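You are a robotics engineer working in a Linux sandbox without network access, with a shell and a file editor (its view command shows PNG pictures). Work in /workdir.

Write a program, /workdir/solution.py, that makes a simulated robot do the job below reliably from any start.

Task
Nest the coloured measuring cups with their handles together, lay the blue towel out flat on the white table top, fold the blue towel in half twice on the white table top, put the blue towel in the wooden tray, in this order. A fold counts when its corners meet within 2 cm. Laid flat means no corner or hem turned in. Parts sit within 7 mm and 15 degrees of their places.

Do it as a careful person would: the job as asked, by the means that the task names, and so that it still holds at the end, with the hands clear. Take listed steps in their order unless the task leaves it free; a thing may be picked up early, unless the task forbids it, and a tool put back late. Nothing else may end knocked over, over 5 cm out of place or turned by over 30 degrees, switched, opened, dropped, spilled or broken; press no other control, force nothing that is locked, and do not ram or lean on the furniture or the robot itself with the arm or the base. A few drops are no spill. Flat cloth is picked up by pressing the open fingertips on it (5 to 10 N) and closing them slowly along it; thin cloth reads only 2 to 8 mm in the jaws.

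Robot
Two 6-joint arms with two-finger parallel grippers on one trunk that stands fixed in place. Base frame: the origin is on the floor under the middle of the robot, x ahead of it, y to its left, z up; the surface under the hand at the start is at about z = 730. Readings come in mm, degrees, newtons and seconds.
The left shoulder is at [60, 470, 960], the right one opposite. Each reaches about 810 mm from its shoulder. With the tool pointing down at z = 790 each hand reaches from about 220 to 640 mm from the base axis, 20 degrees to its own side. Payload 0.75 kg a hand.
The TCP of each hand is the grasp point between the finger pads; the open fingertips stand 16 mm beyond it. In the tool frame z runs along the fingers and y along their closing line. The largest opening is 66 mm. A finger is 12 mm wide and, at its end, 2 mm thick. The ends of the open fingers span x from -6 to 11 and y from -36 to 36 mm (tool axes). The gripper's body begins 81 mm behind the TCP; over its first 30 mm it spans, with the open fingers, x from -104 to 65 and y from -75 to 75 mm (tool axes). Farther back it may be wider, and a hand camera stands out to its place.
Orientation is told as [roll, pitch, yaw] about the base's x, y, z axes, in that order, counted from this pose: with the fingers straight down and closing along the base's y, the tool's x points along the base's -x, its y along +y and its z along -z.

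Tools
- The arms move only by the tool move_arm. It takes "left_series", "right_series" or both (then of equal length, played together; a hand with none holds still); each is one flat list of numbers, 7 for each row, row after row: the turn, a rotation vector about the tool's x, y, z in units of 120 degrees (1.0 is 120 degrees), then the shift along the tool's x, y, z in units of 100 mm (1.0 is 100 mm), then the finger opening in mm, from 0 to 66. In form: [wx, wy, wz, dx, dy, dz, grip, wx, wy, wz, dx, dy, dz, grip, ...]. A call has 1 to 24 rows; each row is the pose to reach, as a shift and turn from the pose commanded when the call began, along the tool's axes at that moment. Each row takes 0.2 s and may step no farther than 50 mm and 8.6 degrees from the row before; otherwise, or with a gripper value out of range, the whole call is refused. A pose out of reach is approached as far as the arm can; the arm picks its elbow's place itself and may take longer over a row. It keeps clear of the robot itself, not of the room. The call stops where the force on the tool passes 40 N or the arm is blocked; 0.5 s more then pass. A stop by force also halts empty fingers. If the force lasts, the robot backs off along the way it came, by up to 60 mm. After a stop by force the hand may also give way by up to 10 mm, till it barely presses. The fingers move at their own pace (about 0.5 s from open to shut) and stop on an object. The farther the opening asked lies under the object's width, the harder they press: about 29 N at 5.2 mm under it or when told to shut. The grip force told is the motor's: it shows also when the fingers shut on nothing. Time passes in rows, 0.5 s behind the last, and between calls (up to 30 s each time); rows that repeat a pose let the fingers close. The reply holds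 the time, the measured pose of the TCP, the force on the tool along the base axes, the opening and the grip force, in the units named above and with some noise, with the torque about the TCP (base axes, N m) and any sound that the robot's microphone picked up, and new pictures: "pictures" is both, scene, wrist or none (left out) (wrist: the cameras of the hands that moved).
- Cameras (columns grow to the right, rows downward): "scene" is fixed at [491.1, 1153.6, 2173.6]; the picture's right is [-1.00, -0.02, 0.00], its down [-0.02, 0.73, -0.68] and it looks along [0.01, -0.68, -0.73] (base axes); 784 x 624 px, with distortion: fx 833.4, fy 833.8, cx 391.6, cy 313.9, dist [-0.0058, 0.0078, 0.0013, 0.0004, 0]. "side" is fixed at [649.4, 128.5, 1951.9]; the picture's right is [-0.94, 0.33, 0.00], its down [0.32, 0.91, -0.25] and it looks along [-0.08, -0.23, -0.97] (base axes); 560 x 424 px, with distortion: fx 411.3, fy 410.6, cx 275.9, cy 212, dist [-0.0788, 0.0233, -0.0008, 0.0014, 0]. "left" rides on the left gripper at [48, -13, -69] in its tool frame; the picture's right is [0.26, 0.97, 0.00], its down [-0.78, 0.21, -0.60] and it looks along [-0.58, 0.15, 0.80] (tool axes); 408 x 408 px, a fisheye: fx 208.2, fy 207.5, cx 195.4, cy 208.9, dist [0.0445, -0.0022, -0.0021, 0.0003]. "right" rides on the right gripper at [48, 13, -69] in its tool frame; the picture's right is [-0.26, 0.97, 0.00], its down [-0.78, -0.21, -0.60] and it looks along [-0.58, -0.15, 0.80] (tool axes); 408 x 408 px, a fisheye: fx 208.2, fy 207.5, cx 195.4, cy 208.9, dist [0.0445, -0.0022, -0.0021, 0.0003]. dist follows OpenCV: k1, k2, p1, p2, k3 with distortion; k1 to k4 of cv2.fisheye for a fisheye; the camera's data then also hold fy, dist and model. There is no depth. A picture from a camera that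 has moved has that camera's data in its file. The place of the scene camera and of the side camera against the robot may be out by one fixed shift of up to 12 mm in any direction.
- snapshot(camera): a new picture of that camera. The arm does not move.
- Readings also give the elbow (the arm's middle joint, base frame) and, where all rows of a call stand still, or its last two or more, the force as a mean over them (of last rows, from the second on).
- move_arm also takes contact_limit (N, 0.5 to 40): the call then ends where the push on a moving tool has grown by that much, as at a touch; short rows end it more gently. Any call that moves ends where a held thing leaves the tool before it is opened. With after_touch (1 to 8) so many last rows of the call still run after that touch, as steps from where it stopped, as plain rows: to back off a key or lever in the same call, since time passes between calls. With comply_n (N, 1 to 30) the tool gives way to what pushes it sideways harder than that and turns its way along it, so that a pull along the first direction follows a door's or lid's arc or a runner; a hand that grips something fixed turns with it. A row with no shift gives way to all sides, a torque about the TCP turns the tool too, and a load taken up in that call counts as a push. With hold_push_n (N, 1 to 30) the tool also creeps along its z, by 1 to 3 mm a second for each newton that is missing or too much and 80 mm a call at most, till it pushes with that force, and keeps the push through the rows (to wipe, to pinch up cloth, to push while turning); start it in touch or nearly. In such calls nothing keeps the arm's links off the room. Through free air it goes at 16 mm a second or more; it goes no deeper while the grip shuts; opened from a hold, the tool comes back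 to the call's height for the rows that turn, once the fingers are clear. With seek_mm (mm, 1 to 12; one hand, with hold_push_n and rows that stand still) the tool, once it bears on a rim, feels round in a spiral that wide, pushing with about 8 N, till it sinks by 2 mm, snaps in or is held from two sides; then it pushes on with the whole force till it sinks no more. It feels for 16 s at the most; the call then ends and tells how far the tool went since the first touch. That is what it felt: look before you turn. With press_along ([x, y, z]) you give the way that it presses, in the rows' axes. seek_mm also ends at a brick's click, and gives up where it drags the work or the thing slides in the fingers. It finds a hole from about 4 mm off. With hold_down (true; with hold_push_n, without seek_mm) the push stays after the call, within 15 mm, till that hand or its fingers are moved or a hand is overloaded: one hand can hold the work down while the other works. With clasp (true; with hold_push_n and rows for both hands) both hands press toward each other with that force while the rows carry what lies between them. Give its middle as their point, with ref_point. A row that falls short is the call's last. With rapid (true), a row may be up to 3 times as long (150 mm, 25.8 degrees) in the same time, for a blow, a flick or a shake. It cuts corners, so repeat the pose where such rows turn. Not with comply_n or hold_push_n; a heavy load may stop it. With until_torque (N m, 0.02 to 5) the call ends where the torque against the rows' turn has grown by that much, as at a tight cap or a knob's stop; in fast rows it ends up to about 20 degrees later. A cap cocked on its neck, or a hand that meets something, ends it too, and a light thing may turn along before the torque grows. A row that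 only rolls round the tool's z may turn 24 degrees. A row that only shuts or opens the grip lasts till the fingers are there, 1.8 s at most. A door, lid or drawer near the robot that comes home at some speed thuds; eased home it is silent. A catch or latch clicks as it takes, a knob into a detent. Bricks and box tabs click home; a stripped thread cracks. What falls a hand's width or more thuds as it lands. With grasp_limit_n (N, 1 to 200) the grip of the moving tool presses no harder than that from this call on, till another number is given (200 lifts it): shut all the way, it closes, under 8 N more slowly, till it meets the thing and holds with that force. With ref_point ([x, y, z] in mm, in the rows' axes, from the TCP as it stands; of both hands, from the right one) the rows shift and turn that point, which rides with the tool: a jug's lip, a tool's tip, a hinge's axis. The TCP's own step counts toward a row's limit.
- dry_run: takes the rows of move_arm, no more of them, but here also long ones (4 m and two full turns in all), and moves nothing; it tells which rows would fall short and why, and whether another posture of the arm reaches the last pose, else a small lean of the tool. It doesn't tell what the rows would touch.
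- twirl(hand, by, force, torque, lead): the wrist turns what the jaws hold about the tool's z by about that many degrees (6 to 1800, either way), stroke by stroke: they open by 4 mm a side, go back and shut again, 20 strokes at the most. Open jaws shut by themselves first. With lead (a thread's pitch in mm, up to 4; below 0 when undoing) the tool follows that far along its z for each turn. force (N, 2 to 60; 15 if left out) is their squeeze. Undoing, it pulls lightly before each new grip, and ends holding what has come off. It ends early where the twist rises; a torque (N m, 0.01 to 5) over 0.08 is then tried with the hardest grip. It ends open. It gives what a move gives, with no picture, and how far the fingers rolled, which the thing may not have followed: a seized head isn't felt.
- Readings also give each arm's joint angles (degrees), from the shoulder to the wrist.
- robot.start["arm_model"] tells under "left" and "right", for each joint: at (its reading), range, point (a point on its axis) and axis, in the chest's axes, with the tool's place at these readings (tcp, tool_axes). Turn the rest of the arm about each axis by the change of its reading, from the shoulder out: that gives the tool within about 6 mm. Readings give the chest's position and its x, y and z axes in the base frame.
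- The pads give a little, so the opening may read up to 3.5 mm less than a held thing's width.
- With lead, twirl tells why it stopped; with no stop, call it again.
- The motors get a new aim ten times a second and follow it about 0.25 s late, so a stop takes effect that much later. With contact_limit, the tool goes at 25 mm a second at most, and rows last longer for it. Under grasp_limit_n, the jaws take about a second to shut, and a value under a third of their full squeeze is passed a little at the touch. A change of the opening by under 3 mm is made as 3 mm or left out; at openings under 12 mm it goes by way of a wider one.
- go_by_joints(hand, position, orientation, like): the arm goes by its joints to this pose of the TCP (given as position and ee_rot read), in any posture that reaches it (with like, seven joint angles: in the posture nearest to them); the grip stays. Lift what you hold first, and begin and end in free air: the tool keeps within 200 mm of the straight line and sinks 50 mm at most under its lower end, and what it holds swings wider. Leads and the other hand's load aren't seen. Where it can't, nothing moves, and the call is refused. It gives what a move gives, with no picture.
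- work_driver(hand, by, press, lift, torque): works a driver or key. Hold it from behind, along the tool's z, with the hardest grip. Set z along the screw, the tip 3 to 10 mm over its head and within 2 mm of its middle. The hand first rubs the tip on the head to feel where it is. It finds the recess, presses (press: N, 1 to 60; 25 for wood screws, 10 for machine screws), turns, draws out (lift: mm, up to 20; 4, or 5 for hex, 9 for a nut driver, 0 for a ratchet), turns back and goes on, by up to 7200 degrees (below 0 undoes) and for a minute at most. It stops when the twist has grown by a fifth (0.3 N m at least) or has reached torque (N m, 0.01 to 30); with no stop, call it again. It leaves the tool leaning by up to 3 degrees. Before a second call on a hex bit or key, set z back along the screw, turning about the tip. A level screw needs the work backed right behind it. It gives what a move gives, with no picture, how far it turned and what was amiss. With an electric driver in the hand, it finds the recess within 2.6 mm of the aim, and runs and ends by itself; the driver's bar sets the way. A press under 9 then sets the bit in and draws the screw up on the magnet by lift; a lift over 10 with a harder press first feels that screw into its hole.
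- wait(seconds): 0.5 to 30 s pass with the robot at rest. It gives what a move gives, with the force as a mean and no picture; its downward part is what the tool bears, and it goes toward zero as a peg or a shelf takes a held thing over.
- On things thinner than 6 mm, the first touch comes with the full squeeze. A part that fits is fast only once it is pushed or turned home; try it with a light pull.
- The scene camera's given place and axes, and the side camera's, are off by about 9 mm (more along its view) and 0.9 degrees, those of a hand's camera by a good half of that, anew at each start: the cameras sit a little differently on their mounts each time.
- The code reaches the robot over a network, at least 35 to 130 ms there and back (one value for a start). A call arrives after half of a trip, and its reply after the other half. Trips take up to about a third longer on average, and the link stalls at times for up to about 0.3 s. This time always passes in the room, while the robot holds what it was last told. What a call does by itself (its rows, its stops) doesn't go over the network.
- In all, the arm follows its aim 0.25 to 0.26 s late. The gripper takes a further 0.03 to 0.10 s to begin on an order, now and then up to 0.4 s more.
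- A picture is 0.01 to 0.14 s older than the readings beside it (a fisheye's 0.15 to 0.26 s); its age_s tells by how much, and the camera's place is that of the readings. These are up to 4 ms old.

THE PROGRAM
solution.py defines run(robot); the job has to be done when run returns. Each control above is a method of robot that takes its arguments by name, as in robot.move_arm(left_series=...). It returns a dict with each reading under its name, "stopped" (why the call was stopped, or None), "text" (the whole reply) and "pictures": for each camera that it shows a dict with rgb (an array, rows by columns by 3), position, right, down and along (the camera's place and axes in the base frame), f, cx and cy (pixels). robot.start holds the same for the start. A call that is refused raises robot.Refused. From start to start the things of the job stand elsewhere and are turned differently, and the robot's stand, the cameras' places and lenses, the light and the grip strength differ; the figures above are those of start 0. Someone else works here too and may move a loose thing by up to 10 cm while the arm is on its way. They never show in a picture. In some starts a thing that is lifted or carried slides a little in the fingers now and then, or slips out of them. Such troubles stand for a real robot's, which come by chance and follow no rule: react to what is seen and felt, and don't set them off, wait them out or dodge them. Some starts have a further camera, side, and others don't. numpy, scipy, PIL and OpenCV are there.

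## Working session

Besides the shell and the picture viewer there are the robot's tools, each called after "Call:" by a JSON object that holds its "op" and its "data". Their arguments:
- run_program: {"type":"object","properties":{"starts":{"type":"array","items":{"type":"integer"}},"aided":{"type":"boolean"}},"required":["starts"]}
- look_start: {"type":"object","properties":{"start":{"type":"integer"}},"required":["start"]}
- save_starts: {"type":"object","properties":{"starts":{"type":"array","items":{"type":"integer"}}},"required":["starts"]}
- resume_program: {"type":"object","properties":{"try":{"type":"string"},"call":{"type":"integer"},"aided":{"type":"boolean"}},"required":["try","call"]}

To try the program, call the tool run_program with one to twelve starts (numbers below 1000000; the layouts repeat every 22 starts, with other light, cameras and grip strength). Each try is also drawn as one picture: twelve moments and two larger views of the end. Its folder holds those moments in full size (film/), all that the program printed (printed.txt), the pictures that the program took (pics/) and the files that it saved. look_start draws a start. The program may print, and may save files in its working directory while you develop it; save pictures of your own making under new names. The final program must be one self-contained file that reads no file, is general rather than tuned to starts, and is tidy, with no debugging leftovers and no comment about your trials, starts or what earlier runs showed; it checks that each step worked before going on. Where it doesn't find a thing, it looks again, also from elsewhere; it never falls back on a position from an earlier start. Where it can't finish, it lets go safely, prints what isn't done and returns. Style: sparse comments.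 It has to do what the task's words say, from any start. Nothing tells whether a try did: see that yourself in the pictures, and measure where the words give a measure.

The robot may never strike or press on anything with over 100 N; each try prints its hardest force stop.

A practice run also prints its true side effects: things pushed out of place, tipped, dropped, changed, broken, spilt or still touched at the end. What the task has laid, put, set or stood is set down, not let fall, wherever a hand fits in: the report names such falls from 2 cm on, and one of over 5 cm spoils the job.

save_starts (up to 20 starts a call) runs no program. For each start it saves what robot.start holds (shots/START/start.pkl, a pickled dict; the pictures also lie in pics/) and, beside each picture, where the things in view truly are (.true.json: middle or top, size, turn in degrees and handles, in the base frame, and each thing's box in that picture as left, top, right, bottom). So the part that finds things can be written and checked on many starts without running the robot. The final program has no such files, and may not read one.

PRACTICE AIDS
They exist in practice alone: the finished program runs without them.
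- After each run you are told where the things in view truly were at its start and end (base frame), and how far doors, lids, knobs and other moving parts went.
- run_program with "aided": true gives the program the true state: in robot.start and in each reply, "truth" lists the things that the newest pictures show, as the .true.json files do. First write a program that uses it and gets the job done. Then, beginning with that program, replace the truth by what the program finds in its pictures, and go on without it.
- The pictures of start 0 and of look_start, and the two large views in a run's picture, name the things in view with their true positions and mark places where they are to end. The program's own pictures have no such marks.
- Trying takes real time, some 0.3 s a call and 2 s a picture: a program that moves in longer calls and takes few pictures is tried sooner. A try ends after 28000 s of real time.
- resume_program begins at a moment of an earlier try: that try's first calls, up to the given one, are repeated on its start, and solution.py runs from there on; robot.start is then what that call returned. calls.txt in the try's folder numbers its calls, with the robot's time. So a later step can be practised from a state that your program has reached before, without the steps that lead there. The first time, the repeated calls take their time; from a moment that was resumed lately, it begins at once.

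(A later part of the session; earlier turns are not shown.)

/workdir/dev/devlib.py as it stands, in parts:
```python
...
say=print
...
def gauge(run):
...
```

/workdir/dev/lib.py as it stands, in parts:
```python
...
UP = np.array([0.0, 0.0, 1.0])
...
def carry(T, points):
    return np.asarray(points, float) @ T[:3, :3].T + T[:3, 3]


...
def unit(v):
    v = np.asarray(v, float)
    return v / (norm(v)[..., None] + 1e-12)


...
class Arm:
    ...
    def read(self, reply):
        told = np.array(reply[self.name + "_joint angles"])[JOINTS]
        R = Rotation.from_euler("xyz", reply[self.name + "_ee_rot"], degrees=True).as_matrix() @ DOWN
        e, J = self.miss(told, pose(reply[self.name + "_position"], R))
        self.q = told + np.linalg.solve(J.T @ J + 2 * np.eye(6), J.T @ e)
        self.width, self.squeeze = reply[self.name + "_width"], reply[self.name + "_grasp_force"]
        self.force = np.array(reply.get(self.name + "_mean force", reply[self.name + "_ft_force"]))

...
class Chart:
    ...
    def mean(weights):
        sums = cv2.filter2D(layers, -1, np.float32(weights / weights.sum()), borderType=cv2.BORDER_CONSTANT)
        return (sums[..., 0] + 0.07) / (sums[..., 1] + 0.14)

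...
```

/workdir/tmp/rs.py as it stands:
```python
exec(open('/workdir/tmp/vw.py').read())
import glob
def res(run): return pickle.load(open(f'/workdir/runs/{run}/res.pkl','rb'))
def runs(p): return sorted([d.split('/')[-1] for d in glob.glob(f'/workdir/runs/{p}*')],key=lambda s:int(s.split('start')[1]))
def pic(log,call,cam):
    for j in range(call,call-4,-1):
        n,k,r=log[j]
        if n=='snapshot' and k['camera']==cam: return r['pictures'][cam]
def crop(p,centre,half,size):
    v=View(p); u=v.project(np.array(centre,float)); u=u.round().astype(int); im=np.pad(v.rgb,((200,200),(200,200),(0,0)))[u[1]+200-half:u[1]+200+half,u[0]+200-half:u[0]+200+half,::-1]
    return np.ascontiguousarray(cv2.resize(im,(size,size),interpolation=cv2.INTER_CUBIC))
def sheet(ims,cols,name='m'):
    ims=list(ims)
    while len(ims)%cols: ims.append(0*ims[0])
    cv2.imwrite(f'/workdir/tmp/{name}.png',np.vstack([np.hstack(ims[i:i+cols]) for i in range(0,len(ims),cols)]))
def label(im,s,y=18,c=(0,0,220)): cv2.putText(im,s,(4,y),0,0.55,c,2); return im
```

Call:
{"op": "run_program", "data": {"starts": [64,65,66,67,68,69,70,71,72,73,74,75], "aided": true}}

```text
start 64: the program ran to its end; ended at 1651 s after 1171 calls; force stops 0; side effects: checked towel is still touched; picture: runs/055_start64/film.png
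truly, at the start (base frame, mm): plastic measure middle [656.0, 117.0, 753.0], turned 2.0 degrees; plastic measure middle [594.0, -75.0, 753.0], turned 11.0 degrees; plastic measure middle [352.0, 221.0, 753.0], turned 177.0 degrees; plastic measure middle [380.0, 108.0, 752.0], turned 1.0 degrees; plastic measure middle [669.0, 286.0, 752.0], turned 70.0 degrees; plastic measure middle [333.0, -98.0, 752.0], turned 25.0 degrees; plastic measure middle [276.0, 99.0, 751.0], turned 101.0 degrees; blue towel middle [484.0, -268.0, 760.0], its own corners [[525.0, -264.0, 731.0], [454.0, -384.0, 731.0], [524.0, -341.0, 783.0], [468.0, -135.0, 731.0]], 18% lying open; white table top top [595.0, -190.0, 730.0], turned 90.0 degrees; wooden tray top [490.0, -520.0, 736.0], turned -85.0 degrees; wooden tray middle [490.0, -520.0, 745.0], turned -85.0 degrees
truly, at the end (base frame, mm): plastic measure middle [435.0, 235.0, 753.0], turned -2.0 degrees; plastic measure middle [435.0, 235.0, 757.0], turned -2.0 degrees; plastic measure middle [435.0, 235.0, 761.0], turned -1.0 degrees; plastic measure middle [432.0, 233.0, 764.0], turned -2.0 degrees; plastic measure middle [434.0, 234.0, 768.0], turned -3.0 degrees; plastic measure middle [434.0, 237.0, 771.0], turned 0.0 degrees; plastic measure middle [436.0, 236.0, 775.0], turned -1.0 degrees; blue towel middle [524.0, -86.0, 742.0], its own corners [[546.0, -282.0, 731.0], [579.0, 115.0, 745.0], [475.0, 95.0, 731.0], [449.0, -292.0, 731.0]], 40% lying open; white table top top [595.0, -190.0, 730.0], turned 90.0 degrees; wooden tray top [490.0, -520.0, 736.0], turned -85.0 degrees; wooden tray middle [490.0, -520.0, 745.0], turned -85.0 degrees
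N426/0 !the_towel t344 t408 t354 t404 t444 r t458 r F1/2/2/1 h8 (13,54,L) q40 !_of_reach !_of_reach !_of_reach !_of_reach !_of_reach !_of_reach !_of_reach !_of_reach !_of_reach !_of_reach !_of_reach !_of_reach !_of_reach !_of_reach !_of_reach !_of_reach !_of_reach !_of_reach !_of_reach !_of_reach !_of_reach !_of_reach !_of_reach !_of_reach !_of_reach !_of_reach !_of_reach !_of_reach !_of_reach !_of_reach !_of_reach !_of_reach !_of_reach !_of_reach !! the tray t398 r END

start 65: the program ran to its end; ended at 1650 s after 1230 calls; force stops 0; side effects: checked towel is still touched; picture: runs/055_start65/film.png
truly, at the start (base frame, mm): plastic measure middle [520.0, 158.0, 753.0], turned -5.0 degrees; plastic measure middle [602.0, -38.0, 753.0], turned -1.0 degrees; plastic measure middle [337.0, 286.0, 753.0], turned -163.0 degrees; plastic measure middle [350.0, 167.0, 752.0], turned 7.0 degrees; plastic measure middle [702.0, 221.0, 752.0], turned 47.0 degrees; plastic measure middle [351.0, -22.0, 752.0], turned -105.0 degrees; plastic measure middle [275.0, 44.0, 751.0], turned -87.0 degrees; blue towel middle [491.0, -213.0, 761.0], its own corners [[531.0, -204.0, 731.0], [459.0, -328.0, 731.0], [534.0, -293.0, 746.0], [492.0, -50.0, 738.0]], 18% lying open; white table top top [545.0, -140.0, 730.0], turned 90.0 degrees; wooden tray top [395.0, -474.0, 736.0], turned -75.0 degrees; wooden tray middle [395.0, -474.0, 745.0], turned -75.0 degrees
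truly, at the end (base frame, mm): plastic measure middle [434.0, 282.0, 753.0], turned 0.0 degrees; plastic measure middle [433.0, 285.0, 757.0], turned -1.0 degrees; plastic measure middle [434.0, 286.0, 761.0], turned -2.0 degrees; plastic measure middle [435.0, 283.0, 764.0], turned 0.0 degrees; plastic measure middle [436.0, 282.0, 768.0], turned -1.0 degrees; plastic measure middle [435.0, 283.0, 771.0], turned 0.0 degrees; plastic measure middle [433.0, 280.0, 775.0], turned 0.0 degrees; blue towel middle [330.0, -133.0, 762.0], its own corners [[351.0, 36.0, 731.0], [349.0, -342.0, 770.0], [347.0, -228.0, 731.0], [265.0, 72.0, 756.0]], 39% lying open; white table top top [545.0, -140.0, 730.0], turned 90.0 degrees; wooden tray top [395.0, -474.0, 736.0], turned -75.0 degrees; wooden tray middle [395.0, -474.0, 745.0], turned -75.0 degrees
truly, parts that move: second window handle turns from 0 (shut) to 90 (open) degrees: 0 at the start, 0 to 0 on the way, 0 at the end
N396/1 t384 t492 r F0/8/1/16 r F1/9/3/8 h34 h43 (17,66,T) q54 !_of_reach !_of_reach !_of_reach !_of_reach !_of_reach !_of_reach !_of_reach !_of_reach !_of_reach !_of_reach !_of_reach !_of_reach !_of_reach !_of_reach !_of_reach !_of_reach !_of_reach !_of_reach !_of_reach !_of_reach !_of_reach !_of_reach !_of_reach !_of_reach !_of_reach !_of_reach !_of_reach !_of_reach !_of_reach !_of_reach !_of_reach !_of_reach !_of_reach !_of_reach !_of_reach !_of_reach !_of_reach !_of_reach !! the tray t396 END

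start 66: the program ran to its end; ended at 1650 s after 1245 calls; force stops 0; side effects: none; picture: runs/055_start66/film.png
truly, at the start (base frame, mm): plastic measure middle [636.0, 111.0, 753.0], turned 6.0 degrees; plastic measure middle [681.0, -105.0, 753.0], turned 37.0 degrees; plastic measure middle [308.0, 231.0, 753.0], turned -155.0 degrees; plastic measure middle [350.0, 98.0, 752.0], turned 174.0 degrees; plastic measure middle [545.0, 270.0, 752.0], turned 146.0 degrees; plastic measure middle [519.0, -9.0, 752.0], turned -3.0 degrees; plastic measure middle [337.0, -41.0, 751.0], turned 172.0 degrees; blue towel middle [505.0, -223.0, 758.0], its own corners [[544.0, -225.0, 731.0], [477.0, -349.0, 731.0], [553.0, -265.0, 731.0], [487.0, -93.0, 731.0]], 18% lying open; white table top top [595.0, -190.0, 730.0], turned 90.0 degrees; wooden tray top [555.0, -499.0, 736.0], turned -93.0 degrees
truly, at the end (base frame, mm): plastic measure middle [442.0, 263.0, 753.0], turned 90.0 degrees; plastic measure middle [444.0, 262.0, 757.0], turned 83.0 degrees; plastic measure middle [443.0, 263.0, 761.0], turned 89.0 degrees; plastic measure middle [444.0, 264.0, 764.0], turned 90.0 degrees; plastic measure middle [443.0, 263.0, 768.0], turned 92.0 degrees; plastic measure middle [444.0, 263.0, 771.0], turned 94.0 degrees; plastic measure middle [442.0, 264.0, 775.0], turned 92.0 degrees; blue towel middle [459.0, -41.0, 734.0], its own corners [[596.0, 58.0, 737.0], [598.0, 57.0, 736.0], [515.0, -210.0, 732.0], [519.0, -194.0, 743.0]], 48% lying open; white table top top [595.0, -190.0, 730.0], turned 90.0 degrees; wooden tray top [555.0, -499.0, 736.0], turned -93.0 degrees; wooden tray middle [555.0, -499.0, 745.0], turned -93.0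 degrees
N375/1 t372 t384 t228 t286 t444 r F3/0/4/0 h9 (9,54,T) q222 !_of_reach !_of_reach !_of_reach !_of_reach !_of_reach !_of_reach !_of_reach !_of_reach !_of_reach !_of_reach !_of_reach !_of_reach !_of_reach !_of_reach !_of_reach !_of_reach !_of_reach !_of_reach !_of_reach !_of_reach !_of_reach !_of_reach !_of_reach !_of_reach !_of_reach !_of_reach !_of_reach !_of_reach !_of_reach !_of_reach !_of_reach !_of_reach !_of_reach !_of_reach !_of_reach !_of_reach !! the tray t352 t420 t472 r F6/1/2/5 h15 END

start 67: the program ran to its end; ended at 1651 s after 1177 calls; force stops 0; side effects: none; picture: runs/055_start67/film.png
truly, at the start (base frame, mm): plastic measure middle [562.0, 172.0, 753.0], turned 1.0 degrees; plastic measure middle [588.0, -56.0, 753.0], turned -36.0 degrees; plastic measure middle [315.0, 281.0, 753.0], turned -166.0 degrees; plastic measure middle [297.0, 159.0, 752.0], turned -167.0 degrees; plastic measure middle [556.0, 286.0, 752.0], turned 0.0 degrees; plastic measure middle [425.0, 26.0, 752.0], turned -162.0 degrees; plastic measure middle [309.0, -50.0, 751.0], turned -97.0 degrees; blue towel middle [446.0, -221.0, 761.0], its own corners [[499.0, -212.0, 731.0], [408.0, -329.0, 731.0], [486.0, -277.0, 738.0], [429.0, -83.0, 731.0]], 19% lying open; white table top top [545.0, -140.0, 730.0], turned 90.0 degrees; wooden tray top [493.0, -441.0, 736.0], turned -82.0 degrees; wooden tray middle [493.0, -441.0, 745.0], turned -82.0 degrees
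truly, at the end (base frame, mm): plastic measure middle [434.0, 302.0, 753.0], turned 31.0 degrees; plastic measure middle [435.0, 297.0, 757.0], turned 26.0 degrees; plastic measure middle [437.0, 281.0, 761.0], turned -11.0 degrees; plastic measure middle [435.0, 300.0, 764.0], turned 28.0 degrees; plastic measure middle [435.0, 299.0, 768.0], turned 28.0 degrees; plastic measure middle [437.0, 300.0, 771.0], turned 31.0 degrees; plastic measure middle [434.0, 301.0, 775.0], turned 31.0 degrees; blue towel middle [468.0, -49.0, 736.0], its own corners [[584.0, -78.0, 731.0], [580.0, -90.0, 734.0], [550.0, -144.0, 731.0], [584.0, -88.0, 733.0]], 30% lying open; white table top top [545.0, -140.0, 730.0], turned 90.0 degrees; wooden tray top [493.0, -441.0, 736.0], turned -82.0 degrees; wooden tray middle [493.0, -441.0, 745.0], turned -82.0 degrees
N433/2 t178 t430 r !the_towel !the_towel !the_towel r F3/44/2/159 r F1/6/1/4 h11 h48 (17,66,L) !e_fingers (13,66,T) q74 !_of_reach !_of_reach !_of_reach !_of_reach !_of_reach !_of_reach !_of_reach !_of_reach !_of_reach !_of_reach !_of_reach !_of_reach !_of_reach !_of_reach !_of_reach !_of_reach !_of_reach !_of_reach !_of_reach !_of_reach END

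start 68: the program ran to its end; ended at 1653 s after 1236 calls; force stops 0; side effects: none; picture: runs/055_start68/film.png
truly, at the start (base frame, mm): plastic measure middle [507.0, 167.0, 753.0], turned -7.0 degrees; plastic measure middle [549.0, -22.0, 753.0], turned 13.0 degrees; plastic measure middle [387.0, 332.0, 753.0], turned 59.0 degrees; plastic measure middle [316.0, 174.0, 752.0], turned 150.0 degrees; plastic measure middle [666.0, 244.0, 752.0], turned 97.0 degrees; plastic measure middle [394.0, 38.0, 752.0], turned -157.0 degrees; plastic measure middle [284.0, 15.0, 751.0], turned -67.0 degrees; blue towel middle [430.0, -224.0, 759.0], its own corners [[491.0, -216.0, 733.0], [394.0, -338.0, 731.0], [469.0, -304.0, 767.0], [406.0, -92.0, 731.0]], 19% lying open; white table top top [545.0, -140.0, 730.0], turned 90.0 degrees; wooden tray top [526.0, -454.0, 736.0], turned -91.0 degrees; wooden tray middle [526.0, -454.0, 745.0], turned -91.0 degrees
truly, at the end (base frame, mm): plastic measure middle [436.0, 284.0, 753.0], turned 0.0 degrees; plastic measure middle [437.0, 285.0, 757.0], turned -2.0 degrees; plastic measure middle [436.0, 284.0, 761.0], turned 0.0 degrees; plastic measure middle [436.0, 282.0, 764.0], turned 0.0 degrees; plastic measure middle [437.0, 282.0, 768.0], turned -4.0 degrees; plastic measure middle [438.0, 281.0, 771.0], turned -2.0 degrees; plastic measure middle [441.0, 283.0, 775.0], turned -3.0 degrees; blue towel middle [458.0, -53.0, 733.0], its own corners [[530.0, -209.0, 731.0], [533.0, -203.0, 732.0], [587.0, 50.0, 736.0], [579.0, 81.0, 731.0]], 48% lying open; white table top top [545.0, -140.0, 730.0], turned 90.0 degrees; wooden tray top [526.0, -454.0, 736.0], turned -91.0 degrees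; wooden tray middle [526.0, -454.0, 745.0], turned -91.0 degrees
truly, parts that move: second window handle turns from 0 (shut) to 90 (open) degrees: 0 at the start, 0 to 0 on the way, 0 at the end
N391/0 t394 r r r r r F1/4/5/2 h31 (13,54,T) q163 !_of_reach !_of_reach !_of_reach !_of_reach !_of_reach !_of_reach !_of_reach !_of_reach !_of_reach !_of_reach !_of_reach !_of_reach !_of_reach !_of_reach !_of_reach !_of_reach !_of_reach !_of_reach !_of_reach !_of_reach !_of_reach !_of_reach !_of_reach !_of_reach !_of_reach !_of_reach !_of_reach !_of_reach !_of_reach !_of_reach !_of_reach !_of_reach !_of_reach !_of_reach !_of_reach !_of_reach !! the tray t390 !the_towel r !sured_one !the_towel F1/1/30/9 r F6/1/0/5 h8 !sured_one END

start 69: the program ran to its end; ended at 280 s after 196 calls; force stops 0; side effects: none; picture: runs/055_start69/film.png
truly, at the start (base frame, mm): plastic measure middle [592.0, 128.0, 753.0], turned 1.0 degrees; plastic measure middle [626.0, -2.0, 753.0], turned 3.0 degrees; plastic measure middle [421.0, 209.0, 753.0], turned -175.0 degrees; plastic measure middle [406.0, 92.0, 752.0], turned -167.0 degrees; plastic measure middle [699.0, 264.0, 752.0], turned 150.0 degrees; plastic measure middle [444.0, -9.0, 752.0], turned 8.0 degrees; plastic measure middle [330.0, -128.0, 751.0], turned -80.0 degrees; blue towel middle [453.0, -268.0, 761.0], its own corners [[500.0, -259.0, 731.0], [437.0, -385.0, 731.0], [483.0, -346.0, 794.0], [438.0, -138.0, 731.0]], 18% lying open; white table top top [595.0, -190.0, 730.0], turned 90.0 degrees; wooden tray top [548.0, -504.0, 736.0], turned -93.0 degrees
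truly, at the end (base frame, mm): plastic measure middle [433.0, 231.0, 753.0], turned 0.0 degrees; plastic measure middle [434.0, 230.0, 757.0], turned 0.0 degrees; plastic measure middle [435.0, 231.0, 761.0], turned 0.0 degrees; plastic measure middle [436.0, 229.0, 764.0], turned -1.0 degrees; plastic measure middle [747.0, 206.0, 752.0], turned 167.0 degrees; plastic measure middle [444.0, -9.0, 752.0], turned 8.0 degrees; plastic measure middle [330.0, -128.0, 751.0], turned -80.0 degrees; blue towel middle [453.0, -268.0, 761.0], its own corners [[500.0, -259.0, 731.0], [437.0, -385.0, 731.0], [483.0, -346.0, 794.0], [438.0, -138.0, 731.0]], 18% lying open; white table top top [595.0, -190.0, 730.0], turned 90.0 degrees; wooden tray top [548.0, -504.0, 736.0], turned -93.0 degrees; wooden tray middle [548.0, -504.0, 745.0], turned -93.0 degrees
END the cups are not nested

start 70: the program ran to its end; ended at 1651 s after 1154 calls; force stops 0; side effects: none; picture: runs/055_start70/film.png
truly, at the start (base frame, mm): plastic measure middle [598.0, 161.0, 753.0], turned -5.0 degrees; plastic measure middle [572.0, 7.0, 753.0], turned -18.0 degrees; plastic measure middle [305.0, 289.0, 753.0], turned 177.0 degrees; plastic measure middle [362.0, 179.0, 752.0], turned -13.0 degrees; plastic measure middle [495.0, 360.0, 752.0], turned 95.0 degrees; plastic measure middle [406.0, 36.0, 752.0], turned -167.0 degrees; plastic measure middle [260.0, -41.0, 751.0], turned -55.0 degrees; blue towel middle [419.0, -230.0, 761.0], its own corners [[473.0, -227.0, 731.0], [380.0, -337.0, 731.0], [473.0, -279.0, 796.0], [415.0, -77.0, 731.0]], 19% lying open; white table top top [545.0, -140.0, 730.0], turned 90.0 degrees; wooden tray top [456.0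, -455.0, 736.0], turned -79.0 degrees; wooden tray middle [456.0, -455.0, 745.0], turned -79.0 degrees
truly, at the end (base frame, mm): plastic measure middle [411.0, 306.0, 753.0], turned 64.0 degrees; plastic measure middle [411.0, 306.0, 757.0], turned 63.0 degrees; plastic measure middle [412.0, 307.0, 761.0], turned 64.0 degrees; plastic measure middle [413.0, 306.0, 764.0], turned 64.0 degrees; plastic measure middle [411.0, 306.0, 768.0], turned 64.0 degrees; plastic measure middle [412.0, 307.0, 771.0], turned 65.0 degrees; plastic measure middle [411.0, 307.0, 775.0], turned 64.0 degrees; blue towel middle [447.0, -37.0, 734.0], its own corners [[574.0, 76.0, 735.0], [570.0, 87.0, 731.0], [510.0, -199.0, 731.0], [517.0, -189.0, 731.0]], 47% lying open; white table top top [545.0, -140.0, 730.0], turned 90.0 degrees; wooden tray top [459.0, -465.0, 736.0], turned -80.0 degrees; wooden tray middle [459.0, -465.0, 745.0], turned -80.0 degrees
N356/0 t322 t364 t348 t460 !sured_one r F53/3/6/12 r F8/8/1/14 r F1/6/4/20 h32 (5,54,L) q184 !_of_reach !_of_reach !_of_reach !_of_reach !_of_reach !_of_reach !_of_reach !_of_reach !_of_reach !_of_reach !_of_reach !_of_reach !_of_reach !_of_reach !_of_reach !_of_reach !7.__757.] !_of_reach !_of_reach !_of_reach !_of_reach !_of_reach !_of_reach !_of_reach !_of_reach !6.__757.] !_of_reach !_of_reach !_of_reach !_of_reach !_of_reach !_of_reach !! the tray t408 r F2/1/25/1 h8 END

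start 71: the program ran to its end; ended at 1650 s after 1074 calls; force stops 0; side effects: checked towel is still touched; picture: runs/055_start71/film.png
truly, at the start (base frame, mm): plastic measure middle [610.0, 126.0, 753.0], turned 4.0 degrees; plastic measure middle [652.0, -69.0, 753.0], turned -3.0 degrees; plastic measure middle [338.0, 254.0, 753.0], turned 88.0 degrees; plastic measure middle [422.0, 116.0, 752.0], turned -165.0 degrees; plastic measure middle [633.0, 275.0, 752.0], turned 94.0 degrees; plastic measure middle [442.0, -35.0, 752.0], turned -165.0 degrees; plastic measure middle [338.0, -59.0, 751.0], turned -91.0 degrees; blue towel middle [496.0, -261.0, 759.0], its own corners [[540.0, -259.0, 731.0], [469.0, -384.0, 731.0], [550.0, -328.0, 741.0], [471.0, -129.0, 731.0]], 18% lying open; white table top top [595.0, -190.0, 730.0], turned 90.0 degrees; wooden tray top [451.0, -533.0, 736.0], turned -91.0 degrees
truly, at the end (base frame, mm): plastic measure middle [431.0, 230.0, 753.0], turned -1.0 degrees; plastic measure middle [432.0, 229.0, 757.0], turned -2.0 degrees; plastic measure middle [431.0, 231.0, 761.0], turned -1.0 degrees; plastic measure middle [431.0, 228.0, 764.0], turned 0.0 degrees; plastic measure middle [430.0, 227.0, 768.0], turned -1.0 degrees; plastic measure middle [431.0, 229.0, 771.0], turned 1.0 degrees; plastic measure middle [432.0, 230.0, 775.0], turned -4.0 degrees; blue towel middle [458.0, -53.0, 734.0], its own corners [[620.0, -12.0, 731.0], [605.0, -31.0, 733.0], [495.0, -200.0, 733.0], [465.0, -223.0, 731.0]], 47% lying open; white table top top [595.0, -190.0, 730.0], turned 90.0 degrees; wooden tray top [451.0, -533.0, 736.0], turned -91.0 degrees; wooden tray middle [451.0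, -533.0, 745.0], turned -91.0 degrees
N448/1 t300 t422 !the_towel r r r r r F1/11/2/8 r F1/6/1/6 h7 !sured_one END

start 72: the program ran to its end; ended at 1651 s after 1230 calls; force stops 0; side effects: checked towel is still touched; picture: runs/055_start72/film.png
truly, at the start (base frame, mm): plastic measure middle [520.0, 187.0, 753.0], turned 2.0 degrees; plastic measure middle [644.0, -54.0, 753.0], turned -12.0 degrees; plastic measure middle [290.0, 296.0, 753.0], turned 106.0 degrees; plastic measure middle [330.0, 135.0, 752.0], turned -177.0 degrees; plastic measure middle [539.0, 321.0, 752.0], turned -12.0 degrees; plastic measure middle [375.0, 22.0, 752.0], turned -179.0 degrees; plastic measure middle [256.0, -59.0, 751.0], turned -8.0 degrees; blue towel middle [467.0, -225.0, 763.0], its own corners [[522.0, -235.0, 731.0], [405.0, -333.0, 731.0], [485.0, -299.0, 757.0], [450.0, -86.0, 731.0]], 19% lying open; white table top top [545.0, -140.0, 730.0], turned 90.0 degrees; wooden tray top [414.0, -475.0, 736.0], turned -94.0 degrees
truly, at the end (base frame, mm): plastic measure middle [432.0, 303.0, 753.0], turned 58.0 degrees; plastic measure middle [434.0, 304.0, 757.0], turned 58.0 degrees; plastic measure middle [433.0, 304.0, 761.0], turned 58.0 degrees; plastic measure middle [429.0, 303.0, 764.0], turned 60.0 degrees; plastic measure middle [428.0, 304.0, 768.0], turned 57.0 degrees; plastic measure middle [427.0, 305.0, 771.0], turned 55.0 degrees; plastic measure middle [429.0, 304.0, 775.0], turned 58.0 degrees; blue towel middle [483.0, -73.0, 739.0], its own corners [[535.0, -305.0, 731.0], [370.0, 42.0, 731.0], [506.0, 181.0, 731.0], [397.0, -171.0, 731.0]], 42% lying open; white table top top [545.0, -140.0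, 730.0], turned 90.0 degrees; wooden tray top [414.0, -475.0, 736.0], turned -94.0 degrees; wooden tray middle [414.0, -475.0, 745.0], turned -94.0 degrees
N332/1 t354 t402 r F0/4/6/8 h34 (5,54,T) q179 !_of_reach !_of_reach !_of_reach !_of_reach !_of_reach !_of_reach !_of_reach !_of_reach !_of_reach !_of_reach !_of_reach !_of_reach !_of_reach !_of_reach !_of_reach !_of_reach !_of_reach !_of_reach !_of_reach !_of_reach !_of_reach !_of_reach !_of_reach !_of_reach !_of_reach !_of_reach !_of_reach !_of_reach !_of_reach !_of_reach !_of_reach !_of_reach !_of_reach !_of_reach !_of_reach !_of_reach !_of_reach !_of_reach !_of_reach !! the tray t400 t342 t374 t366 t410 t426 END

start 73: the program ran to its end; ended at 1652 s after 1028 calls; force stops 1, the hardest at 40 N; side effects: none; picture: runs/055_start73/film.png
truly, at the start (base frame, mm): plastic measure middle [573.0, 156.0, 753.0], turned 4.0 degrees; plastic measure middle [605.0, -103.0, 753.0], turned 71.0 degrees; plastic measure middle [325.0, 277.0, 753.0], turned -171.0 degrees; plastic measure middle [347.0, 168.0, 752.0], turned -177.0 degrees; plastic measure middle [720.0, 292.0, 752.0], turned -2.0 degrees; plastic measure middle [364.0, -17.0, 752.0], turned -92.0 degrees; plastic measure middle [276.0, 47.0, 751.0], turned -48.0 degrees; blue towel middle [396.0, -190.0, 765.0], its own corners [[444.0, -178.0, 731.0], [382.0, -300.0, 731.0], [457.0, -229.0, 794.0], [344.0, -58.0, 741.0]], 19% lying open; white table top top [545.0, -140.0, 730.0], turned 90.0 degrees; wooden tray top [398.0, -456.0, 736.0], turned -89.0 degrees; wooden tray middle [398.0, -456.0, 745.0], turned -89.0 degrees
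truly, at the end (base frame, mm): plastic measure middle [432.0, 282.0, 753.0], turned 0.0 degrees; plastic measure middle [433.0, 281.0, 757.0], turned 0.0 degrees; plastic measure middle [433.0, 282.0, 761.0], turned 0.0 degrees; plastic measure middle [429.0, 281.0, 764.0], turned 1.0 degrees; plastic measure middle [429.0, 279.0, 768.0], turned -2.0 degrees; plastic measure middle [431.0, 281.0, 771.0], turned 1.0 degrees; plastic measure middle [433.0, 283.0, 775.0], turned 0.0 degrees; blue towel middle [454.0, -56.0, 734.0], its own corners [[511.0, -201.0, 731.0], [460.0, -237.0, 734.0], [612.0, 14.0, 731.0], [582.0, -9.0, 735.0]], 49% lying open; white table top top [545.0, -140.0, 730.0], turned 90.0 degrees; wooden tray top [398.0, -456.0, 736.0], turned -89.0 degrees; wooden tray middle [398.0, -456.0, 745.0], turned -89.0 degrees
truly, parts that move: second window handle turns from 0 (shut) to 90 (open) degrees: 0 at the start, 0 to 0 on the way, 0 at the end
N476/1 t342 t394 t320 t416 !the_towel t342 t386 r F0/3/4/1 h18 h64 (17,66,L) !sured_one (13,66,L) END

start 74: the program ran to its end; ended at 1651 s after 1223 calls; force stops 0; side effects: checked towel is still touched; picture: runs/055_start74/film.png
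truly, at the start (base frame, mm): plastic measure middle [525.0, 133.0, 753.0], turned -11.0 degrees; plastic measure middle [614.0, -82.0, 753.0], turned 7.0 degrees; plastic measure middle [321.0, 305.0, 753.0], turned 76.0 degrees; plastic measure middle [305.0, 159.0, 752.0], turned 2.0 degrees; plastic measure middle [494.0, 283.0, 752.0], turned -23.0 degrees; plastic measure middle [341.0, -51.0, 752.0], turned -90.0 degrees; plastic measure middle [248.0, 18.0, 751.0], turned -79.0 degrees; blue towel middle [455.0, -173.0, 758.0], its own corners [[494.0, -175.0, 731.0], [427.0, -299.0, 731.0], [503.0, -215.0, 731.0], [437.0, -43.0, 731.0]], 18% lying open; white table top top [545.0, -140.0, 730.0], turned 90.0 degrees; wooden tray top [395.0, -451.0, 736.0], turned -78.0 degrees; wooden tray middle [395.0, -451.0, 745.0], turned -78.0 degrees
truly, at the end (base frame, mm): plastic measure middle [461.0, 280.0, 753.0], turned 0.0 degrees; plastic measure middle [461.0, 283.0, 757.0], turned 3.0 degrees; plastic measure middle [461.0, 281.0, 761.0], turned 0.0 degrees; plastic measure middle [462.0, 278.0, 764.0], turned -1.0 degrees; plastic measure middle [461.0, 279.0, 768.0], turned 1.0 degrees; plastic measure middle [460.0, 281.0, 771.0], turned 0.0 degrees; plastic measure middle [461.0, 280.0, 775.0], turned 0.0 degrees; blue towel middle [349.0, -78.0, 739.0], its own corners [[389.0, -159.0, 731.0], [361.0, -116.0, 731.0], [304.0, 80.0, 731.0], [300.0, 69.0, 745.0]], 34% lying open; white table top top [545.0, -140.0, 730.0], turned 90.0 degrees; wooden tray top [395.0, -451.0, 736.0], turned -78.0 degrees
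N398/0 t446 r t396 t452 t436 !the_towel !the_towel !the_towel !the_towel !sured_one r F6/1/1/4 h2 (13,54,T) q16 !_of_reach !_of_reach !_of_reach !_of_reach !_of_reach !_of_reach !_of_reach !_of_reach !_of_reach !_of_reach !_of_reach !_of_reach !_of_reach !_of_reach !_of_reach !_of_reach !_of_reach !_of_reach !_of_reach !_of_reach !_of_reach !_of_reach !_of_reach !_of_reach !_of_reach !_of_reach !_of_reach !_of_reach !_of_reach !_of_reach !_of_reach !_of_reach !! the tray t112 !the_towel !sured_one t310 END

start 75: the program ran to its end; ended at 1654 s after 1190 calls; force stops 0; side effects: none; picture: runs/055_start75/film.png
truly, at the start (base frame, mm): plastic measure middle [522.0, 187.0, 753.0], turned 88.0 degrees; plastic measure middle [574.0, 14.0, 753.0], turned -18.0 degrees; plastic measure middle [301.0, 265.0, 753.0], turned -4.0 degrees; plastic measure middle [364.0, 151.0, 752.0], turned -178.0 degrees; plastic measure middle [545.0, 336.0, 752.0], turned 12.0 degrees; plastic measure middle [415.0, 36.0, 752.0], turned -151.0 degrees; plastic measure middle [245.0, 1.0, 751.0], turned -93.0 degrees; blue towel middle [494.0, -216.0, 764.0], its own corners [[537.0, -209.0, 731.0], [470.0, -337.0, 731.0], [537.0, -307.0, 781.0], [473.0, -82.0, 731.0]], 18% lying open; white table top top [545.0, -140.0, 730.0], turned 90.0 degrees; wooden tray top [371.0, -488.0, 736.0], turned -98.0 degrees
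truly, at the end (base frame, mm): plastic measure middle [421.0, 302.0, 753.0], turned 60.0 degrees; plastic measure middle [421.0, 301.0, 757.0], turned 61.0 degrees; plastic measure middle [421.0, 302.0, 761.0], turned 60.0 degrees; plastic measure middle [420.0, 301.0, 764.0], turned 60.0 degrees; plastic measure middle [419.0, 303.0, 768.0], turned 59.0 degrees; plastic measure middle [417.0, 304.0, 771.0], turned 60.0 degrees; plastic measure middle [419.0, 303.0, 775.0], turned 60.0 degrees; blue towel middle [397.0, -70.0, 731.0], its own corners [[233.0, -278.0, 731.0], [264.0, 157.0, 731.0], [560.0, 135.0, 739.0], [527.0, -291.0, 737.0]], 100% lying open; white table top top [545.0, -140.0, 730.0], turned 90.0 degrees; wooden tray top [371.0, -488.0, 736.0], turned -98.0 degrees; wooden tray middle [371.0, -488.0, 745.0], turned -98.0 degrees
truly, parts that move: second window handle turns from 0 (shut) to 90 (open) degrees: 0 at the start, 0 to 0 on the way, 0 at the end
N405/1 t306 t356 t366 t402 r F1/6/4/1 !_of_reach !_of_reach !_of_reach !_of_reach !_of_reach !_of_reach !_of_reach !_of_reach !_of_reach !_of_reach !_of_reach !_of_reach !_of_reach !_of_reach !_of_reach !_of_reach !_of_reach !_of_reach !_of_reach !_of_reach !_of_reach !_of_reach !_of_reach !_of_reach !_of_reach !_of_reach !_of_reach !_of_reach !_of_reach !_of_reach !_of_reach !_of_reach !_of_reach !_of_reach !_of_reach !_of_reach !_of_reach !_of_reach END
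```

```bash
cd /workdir; for s in 64 65 66 67 68 69 70 71 72 73 74 75; do echo "== $s"; grep -v "^ \|^##" runs/055_start$s/dbg.txt | cut -c1-200 | sort | uniq -c | sort -rn | head -5; done; tail -25 runs/055_start69/dbg.txt | cut -c1-200
```

```text
== 64
     34 a place is out of reach
      3 STOP stopped in row 11 (right hand): the held thing left the tool
      2 STOP stopped in row 11 (left hand): the held thing left the tool;
      1 yellow left 0 [-0.   0.1  0.8] nest
      1 yellow left 0 [ 0.1 -0.3 -0.2] [296. 224.]
== 65
     38 a place is out of reach
      3 STOP stopped in row 11 (left hand): the held thing left the tool;
      1 yellow left 0 [-0.9 -0.1  1.6] [296. 294.]
      1 yellow left 0 [ 0.  -0.1  0.2] nest
      1 wall 2279 pics 223 sim 1650
== 66
     36 a place is out of reach
      8 STOP stopped in row 11 (right hand): the held thing left the tool
      1 yellow left 0 [ 1.5  0.6 -1. ] nest
      1 wall 2462 pics 210 sim 1650
      1 teal left 0 [-0.7 -0.5  0.5] nest
== 67
     20 a place is out of reach
      5 STOP stopped in row 11 (right hand): the held thing left the tool
      3 a pinch missed the towel
      2 STOP stopped in row 4 (left hand): the held thing left the tool; 
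      2 STOP stopped in row 11 (left hand): the held thing left the tool;
== 68
     36 a place is out of reach
      4 STOP stopped in row 11 (left hand): the held thing left the tool;
      2 a pinch missed the towel
      1 yellow left 0 [ 0.6 -0.5  0.9] [296. 308.]
      1 yellow left 0 [ 0.5 -0.1  1.2] nest
== 69
     32 there is no way to take the teal cup
      1 yellow left 0 [-0.5 -0.2  0.6] [324. 154.]
      1 yellow left 0 [-0.1  0.2  0.2] nest
      1 wall 191 pics 22 sim 280
      1 teal left 43 [-1.1 -0.8 -0.7] [324.  84.]
== 70
     30 a place is out of reach
      2 STOP stopped in row 11 (right hand): the held thing left the tool
      2 STOP stopped in row 11 (left hand): the held thing left the tool;
      1 yellow left 0 [-0.  -0.6  0.8] [296. 280.]
      1 yellow left 0 [ 0.3 -0.   0.9] nest
== 71
      5 STOP stopped in row 14 (right hand): the held thing left the tool
      4 STOP stopped in row 2 (left hand): the held thing left the tool; 
      4 STOP stopped in row 11 (right hand): the held thing left the tool
      3 STOP stopped in row 10 (left hand): the held thing left the tool;
      2 STOP stopped in row 8 (right hand): the held thing left the tool;
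== 72
     39 a place is out of reach
      3 STOP stopped in row 11 (right hand): the held thing left the tool
      1 yellow left 0 [ 0.3 -0.3  0.7] nest
      1 wall 2197 pics 214 sim 1651
      1 the red cup is not in the hand
== 73
      3 a pinch missed the towel
      3 STOP stopped in row 14 (right hand): the held thing left the tool
      3 STOP stopped in row 11 (right hand): the held thing left the tool
      2 STOP stopped in row 14 (left hand): the held thing left the tool;
      2 STOP stopped in row 11 (left hand): the held thing left the tool;
== 74
     32 a place is out of reach
      7 a pinch missed the towel
      5 STOP stopped in row 11 (right hand): the held thing left the tool
      2 move stopped: stopped in row 4 (right hand): the held thing left the tool; the commanded pose is now the measured one
      2 STOP stopped in row 4 (right hand): the held thing left the tool;
== 75
     38 move stopped: out of reach
      1 yellow left 0 [0.9 0.1 1.2] [282. 266.]
      1 yellow left 0 [ 0.7  0.  -0.4] nest
      1 wall 1592 pics 198 sim 1654
      1 teal left 0 [-0.4 -0.6  0.2] nest
there is no way to take the teal cup
there is no way to take the teal cup
there is no way to take the teal cup
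there is no way to take the teal cup
there is no way to take the teal cup
there is no way to take the teal cup
there is no way to take the teal cup
there is no way to take the teal cup
there is no way to take the teal cup
there is no way to take the teal cup
there is no way to take the teal cup
there is no way to take the teal cup
there is no way to take the teal cup
there is no way to take the teal cup
there is no way to take the teal cup
there is no way to take the teal cup
there is no way to take the teal cup
there is no way to take the teal cup
there is no way to take the teal cup
there is no way to take the teal cup
there is no way to take the teal cup
there is no way to take the teal cup
there is no way to take the teal cup
there is no way to take the teal cup
wall 191 pics 22 sim 280
```

```bash
cd /workdir && cat > tmp/a3.py <<'E'
exec(open('/workdir/tmp/rs.py').read())
rows=[]
for r in runs('055'):
    R=res(r)
    try: G=gauge(r)
    except Exception: continue
    k=None
    for i,e in enumerate(R):
        if e['label'] in('fold1','fold2','trial'): k=e['label']; n=e.get('n',-1)
        if e['label']=='crease': cr=e
        if e['label']=='var': var=e['var']
        if e['label']=='shut' and k!='fold1' and cr['o'] and e['o']:
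            a,b=carry(G,cr['o']['own_corners']),carry(G,e['o']['own_corners']); m=cr['ends'].mean(0); al=unit(cr['ends'][1]-cr['ends'][0]); asd=np.cross(UP,al)
            s=(a-m)@asd; s2=(b-m)@asd
            L=[j for j in range(4) if s[j]>0]; Rr=[j for j in range(4) if s[j]<0]
            if len(L)!=2: continue
            # layers: corners 0,3 and 1,2 share a short hem
            lay=[(0,3),(1,2)]; lay.sort(key=lambda p:-(a[list(p),2].sum()+0.1*b[list(p),2].sum()))
            o=[]
            for p in lay:
                l,rr=sorted(p,key=lambda j:-s[j]); o+=[s[l]-s2[l],s2[rr]-s[rr]]
            rows.append((r,k,n,var,e['w'],o)); say(r[9:],k,n,var,e['w'],np.round(o),'z',a[:,2].round()-730,'before',np.round(np.sort(s)))
E
python3 tmp/a3.py
```

```text
64 fold2 -1 (13, 54, 'L') [5.1, 5.1] [27. 45. 27. 17.] z [3. 1. 1. 1.] before [-143. -136.  153.  154.]
65 trial 0 (13, 54, 'T') [3.5, 4.5] [31. 31. 19. 21.] z [1. 2. 1. 1.] before [-144. -118.  152.  160.]
65 trial 1 (9, 66, 'L') [6.4, 12.8] [24. 20. 25. 21.] z [1. 1. 1. 1.] before [-133. -115.  140.  160.]
65 trial 2 (13, 54, 'L') [4.8, 6.4] [21. 18.  8.  4.] z [1. 1. 1. 1.] before [-136. -117.  140.  159.]
65 trial 3 (13, 54, 'L') [3.5, 3.8] [21.  6.  8. 21.] z [1. 1. 1. 1.] before [-144. -131.   83.  134.]
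65 trial 4 (5, 66, 'T') [11.5, 4.5] [14. 22. 17. 15.] z [1. 1. 1. 1.] before [-135. -109.  104.  161.]
65 trial 5 (5, 66, 'T') [4.2, 6.1] [ 5. 28. 19. 27.] z [1. 1. 1. 1.] before [-167. -133.   85.  139.]
65 trial 6 (17, 66, 'L') [3.5, 8.0] [32. 21. 11. 21.] z [1. 1. 1. 1.] before [-160. -125.   78.  143.]
65 trial 7 (5, 54, 'T') [0.0, 12.2] [15. 22. 14. 21.] z [1. 1. 1. 1.] before [-142. -108.  125.  164.]
65 trial 8 (9, 66, 'L') [2.6, 10.9] [19. 26. 22. 37.] z [1. 1. 1. 1.] before [-142. -106.  132.  167.]
65 trial 9 (9, 54, 'T') [2.6, 10.9] [24. 18. 23. 15.] z [1. 1. 1. 1.] before [-159. -129.  105.  145.]
65 trial 10 (5, 66, 'L') [0.0, 12.2] [19. 22. 29. 23.] z [1. 1. 1. 1.] before [-163. -129.  110.  145.]
65 trial 11 (5, 66, 'L') [0.0, 12.2] [25. 19. 33. 19.] z [1. 1. 1. 1.] before [-163. -129.  110.  147.]
65 fold2 -1 (17, 66, 'T') [4.8, 11.8] [25. 19. 23. 19.] z [1. 1. 1. 1.] before [-161. -125.  113.  149.]
66 fold2 -1 (9, 54, 'T') [3.0, 2.6] [18. 20. -5. 21.] z [2. 1. 1. 3.] before [-146. -137.  151.  153.]
66 trial 0 (9, 66, 'L') [13.9, 12.2] [32. 31. 22. 27.] z [ 9.  6.  2. 13.] before [-148. -138.  150.  153.]
66 trial 1 (17, 66, 'T') [3.6, 13.5] [15. 31. 20. 27.] z [ 7.  8.  1. 13.] before [-150. -135.  139.  145.]
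66 trial 2 (9, 54, 'T') [3.0, 6.9] [ 7. 21.  9. 21.] z [ 8.  6.  1. 13.] before [-155. -137.  140.  141.]
67 trial 0 (13, 54, 'T') [7.7, 3.4] [14. 28. -0.  7.] z [2. 2. 6. 1.] before [-144. -137.  148.  158.]
67 trial 1 (17, 54, 'T') [6.5, 4.6] [19. 30. 22. 21.] z [2. 1. 7. 1.] before [-143. -130.  127.  151.]
67 trial 2 (5, 66, 'L') [5.5, 4.8] [48. 25. 26. 23.] z [4. 2. 6. 1.] before [-135. -111.  113.  133.]
67 trial 3 (9, 66, 'T') [3.8, 4.8] [16. 28. 16. 26.] z [4. 2. 6. 1.] before [-137. -114.  108.  147.]
67 trial 4 (9, 66, 'L') [3.8, 6.0] [18. 51. 15. 18.] z [3. 1. 6. 1.] before [-126. -112.  118.  160.]
67 trial 5 (17, 66, 'L') [3.8, 5.5] [24. 24. 20. 24.] z [4. 1. 6. 1.] before [-126.  -81.  126.  168.]
67 trial 6 (5, 66, 'T') [0.0, 12.0] [40. 14. 30. 23.] z [5. 1. 5. 1.] before [-142.  -99.  110.  152.]
67 trial 7 (9, 54, 'L') [2.9, 4.6] [11. 28.  8. 17.] z [4. 1. 5. 1.] before [-143. -109.   99.  149.]
67 trial 8 (5, 66, 'L') [0.0, 13.2] [13. 27. 14. 20.] z [4. 1. 3. 1.] before [-128.  -85.  102.  152.]
67 trial 9 (13, 66, 'L') [2.2, 13.9] [21. 30. 16. 34.] z [5. 1. 3. 1.] before [-131.  -97.  108.  158.]
67 trial 10 (17, 54, 'L') [2.9, 14.9] [19. 23. 12. 26.] z [5. 1. 4. 1.] before [-141. -104.  106.  151.]
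67 trial 11 (17, 66, 'L') [0.0, 10.8] [28. 42. 21. 37.] z [5. 3. 5. 1.] before [-141. -102.  111.  149.]
67 fold2 -1 (17, 66, 'L') [0.0, 8.6] [27. 17. 39. 34.] z [5. 1. 2. 1.] before [-138.  -92.  100.  146.]
67 fold2 -1 (13, 66, 'T') [11.5, 8.2] [19. 26. 14. 28.] z [5. 1. 2. 1.] before [-134.  -76.  103.  153.]
68 fold2 -1 (13, 54, 'T') [10.3, 2.3] [17. 29.  2.  6.] z [1. 1. 1. 6.] before [-149. -126.  147.  153.]
68 trial 0 (13, 54, 'T') [4.5, 3.8] [47. 25. 19. 25.] z [1. 2. 7. 1.] before [-150. -143.  145.  147.]
70 fold2 -1 (5, 54, 'L') [2.4, 2.8] [ 1.  9. 29. 17.] z [1. 1. 1. 1.] before [-142. -115.  152.  163.]
70 trial 0 (13, 66, 'L') [5.2, 11.9] [36. 26. 24. 23.] z [5. 1. 1. 3.] before [-139. -131.  153.  154.]
71 trial 0 (13, 66, 'T') [7.3, 3.9] [41. 32. 38. 28.] z [1. 1. 2. 1.] before [-141. -139.  152.  157.]
71 trial 1 (13, 54, 'T') [4.5, 2.5] [-4. 17. -8.  3.] z [1. 1. 2. 1.] before [-138. -135.  113.  121.]
71 trial 2 (13, 66, 'L') [5.3, 4.8] [ 5. 51.  3. 25.] z [1. 1. 2. 1.] before [-137. -125.  126.  136.]
71 trial 3 (5, 66, 'T') [0.0, 3.9] [21. 13. 21. 16.] z [1. 2. 2. 1.] before [-130.  -90.  140.  152.]
71 trial 4 (13, 66, 'L') [4.2, 4.8] [41.  3. 21. 13.] z [1. 1. 1. 1.] before [-158. -126.  102.  114.]
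71 trial 5 (17, 54, 'T') [6.2, 8.4] [33. 24. 25. 18.] z [1. 1. 2. 1.] before [-173. -153.   80.  100.]
71 trial 6 (17, 66, 'T') [4.2, 5.6] [13. 36. 16. 21.] z [1. 1. 1. 1.] before [-129.  -98.  134.  154.]
71 trial 7 (17, 66, 'L') [4.2, 13.7] [18. 11. 20. 16.] z [1. 2. 3. 1.] before [-155. -113.  113.  130.]
71 trial 8 (5, 54, 'L') [2.5, 13.7] [19. 15. 18. 16.] z [1. 2. 1. 1.] before [-160. -124.  117.  132.]
71 trial 9 (13, 66, 'T') [2.8, 11.8] [29. 17. 30. 12.] z [1. 2. 1. 1.] before [-151. -118.  123.  138.]
71 trial 0 (5, 66, 'L') [1.7, 4.5] [45. 46. 42. 34.] z [1. 1. 2. 1.] before [-155. -118.  120.  141.]
71 trial 1 (13, 66, 'L') [1.7, 5.6] [28. 28. 29. 26.] z [1. 1. 2. 1.] before [-146. -101.  115.  143.]
71 trial 2 (9, 54, 'L') [0.0, 11.5] [18. 24. 21. 25.] z [1. 3. 3. 1.] before [-123.  -80.  140.  168.]
72 fold2 -1 (5, 54, 'T') [2.8, 2.8] [26. 22.  7.  5.] z [1. 2. 1. 1.] before [-145. -117.  152.  159.]
73 trial 0 (13, 54, 'L') [7.0, 10.2] [36. 27. 23. 26.] z [ 2.  1.  1. 14.] before [-150. -144.  145.  153.]
73 trial 1 (5, 66, 'L') [4.2, 7.7] [39. 34. 32. 32.] z [ 2.  1.  1. 16.] before [-144. -139.  131.  153.]
73 trial 2 (5, 54, 'T') [0.0, 12.2] [20. 22. 18. 21.] z [ 3.  1.  1. 15.] before [-141. -138.  123.  150.]
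73 trial 3 (17, 66, 'L') [2.9, 4.5] [49. 31. 21. 17.] z [ 3.  1.  1. 14.] before [-142. -140.  122.  150.]
73 trial 4 (9, 54, 'L') [0.0, 2.6] [ 9. 35. 10.  4.] z [ 2.  3.  1. 15.] before [-171. -158.   72.  119.]
73 trial 5 (5, 54, 'L') [0.0, 5.1] [25. 30. -6. 19.] z [ 1.  5.  1. 15.] before [-160. -118.  104.  130.]
73 trial 6 (5, 66, 'L') [0.0, 6.1] [36. 36. 30. 18.] z [ 1.  5.  1. 17.] before [-141.  -87.  118.  153.]
73 trial 7 (5, 66, 'L') [0.0, 6.4] [21. 33. 26. 21.] z [ 1.  4.  1. 16.] before [-165. -107.   86.  126.]
73 trial 8 (17, 54, 'T') [4.2, 11.8] [13.  5. 18. 18.] z [1. 5. 1. 9.] before [-174. -115.   79.  114.]
73 trial 9 (5, 66, 'L') [4.5, 4.2] [31. 30. 20. 17.] z [ 1.  5.  1. 15.] before [-158. -110.  100.  132.]
73 trial 10 (5, 66, 'T') [0.0, 4.5] [34. 28. 39. 22.] z [ 1.  5.  1. 11.] before [-166. -113.  101.  117.]
73 trial 11 (5, 66, 'T') [0.0, 9.0] [47. 42. 30. 30.] z [ 1.  4.  1. 10.] before [-177. -127.   90.  105.]
74 fold2 -1 (13, 54, 'T') [11.1, 4.9] [22. 18. 23. 20.] z [2. 1. 1. 3.] before [-144. -143.  153.  154.]
```

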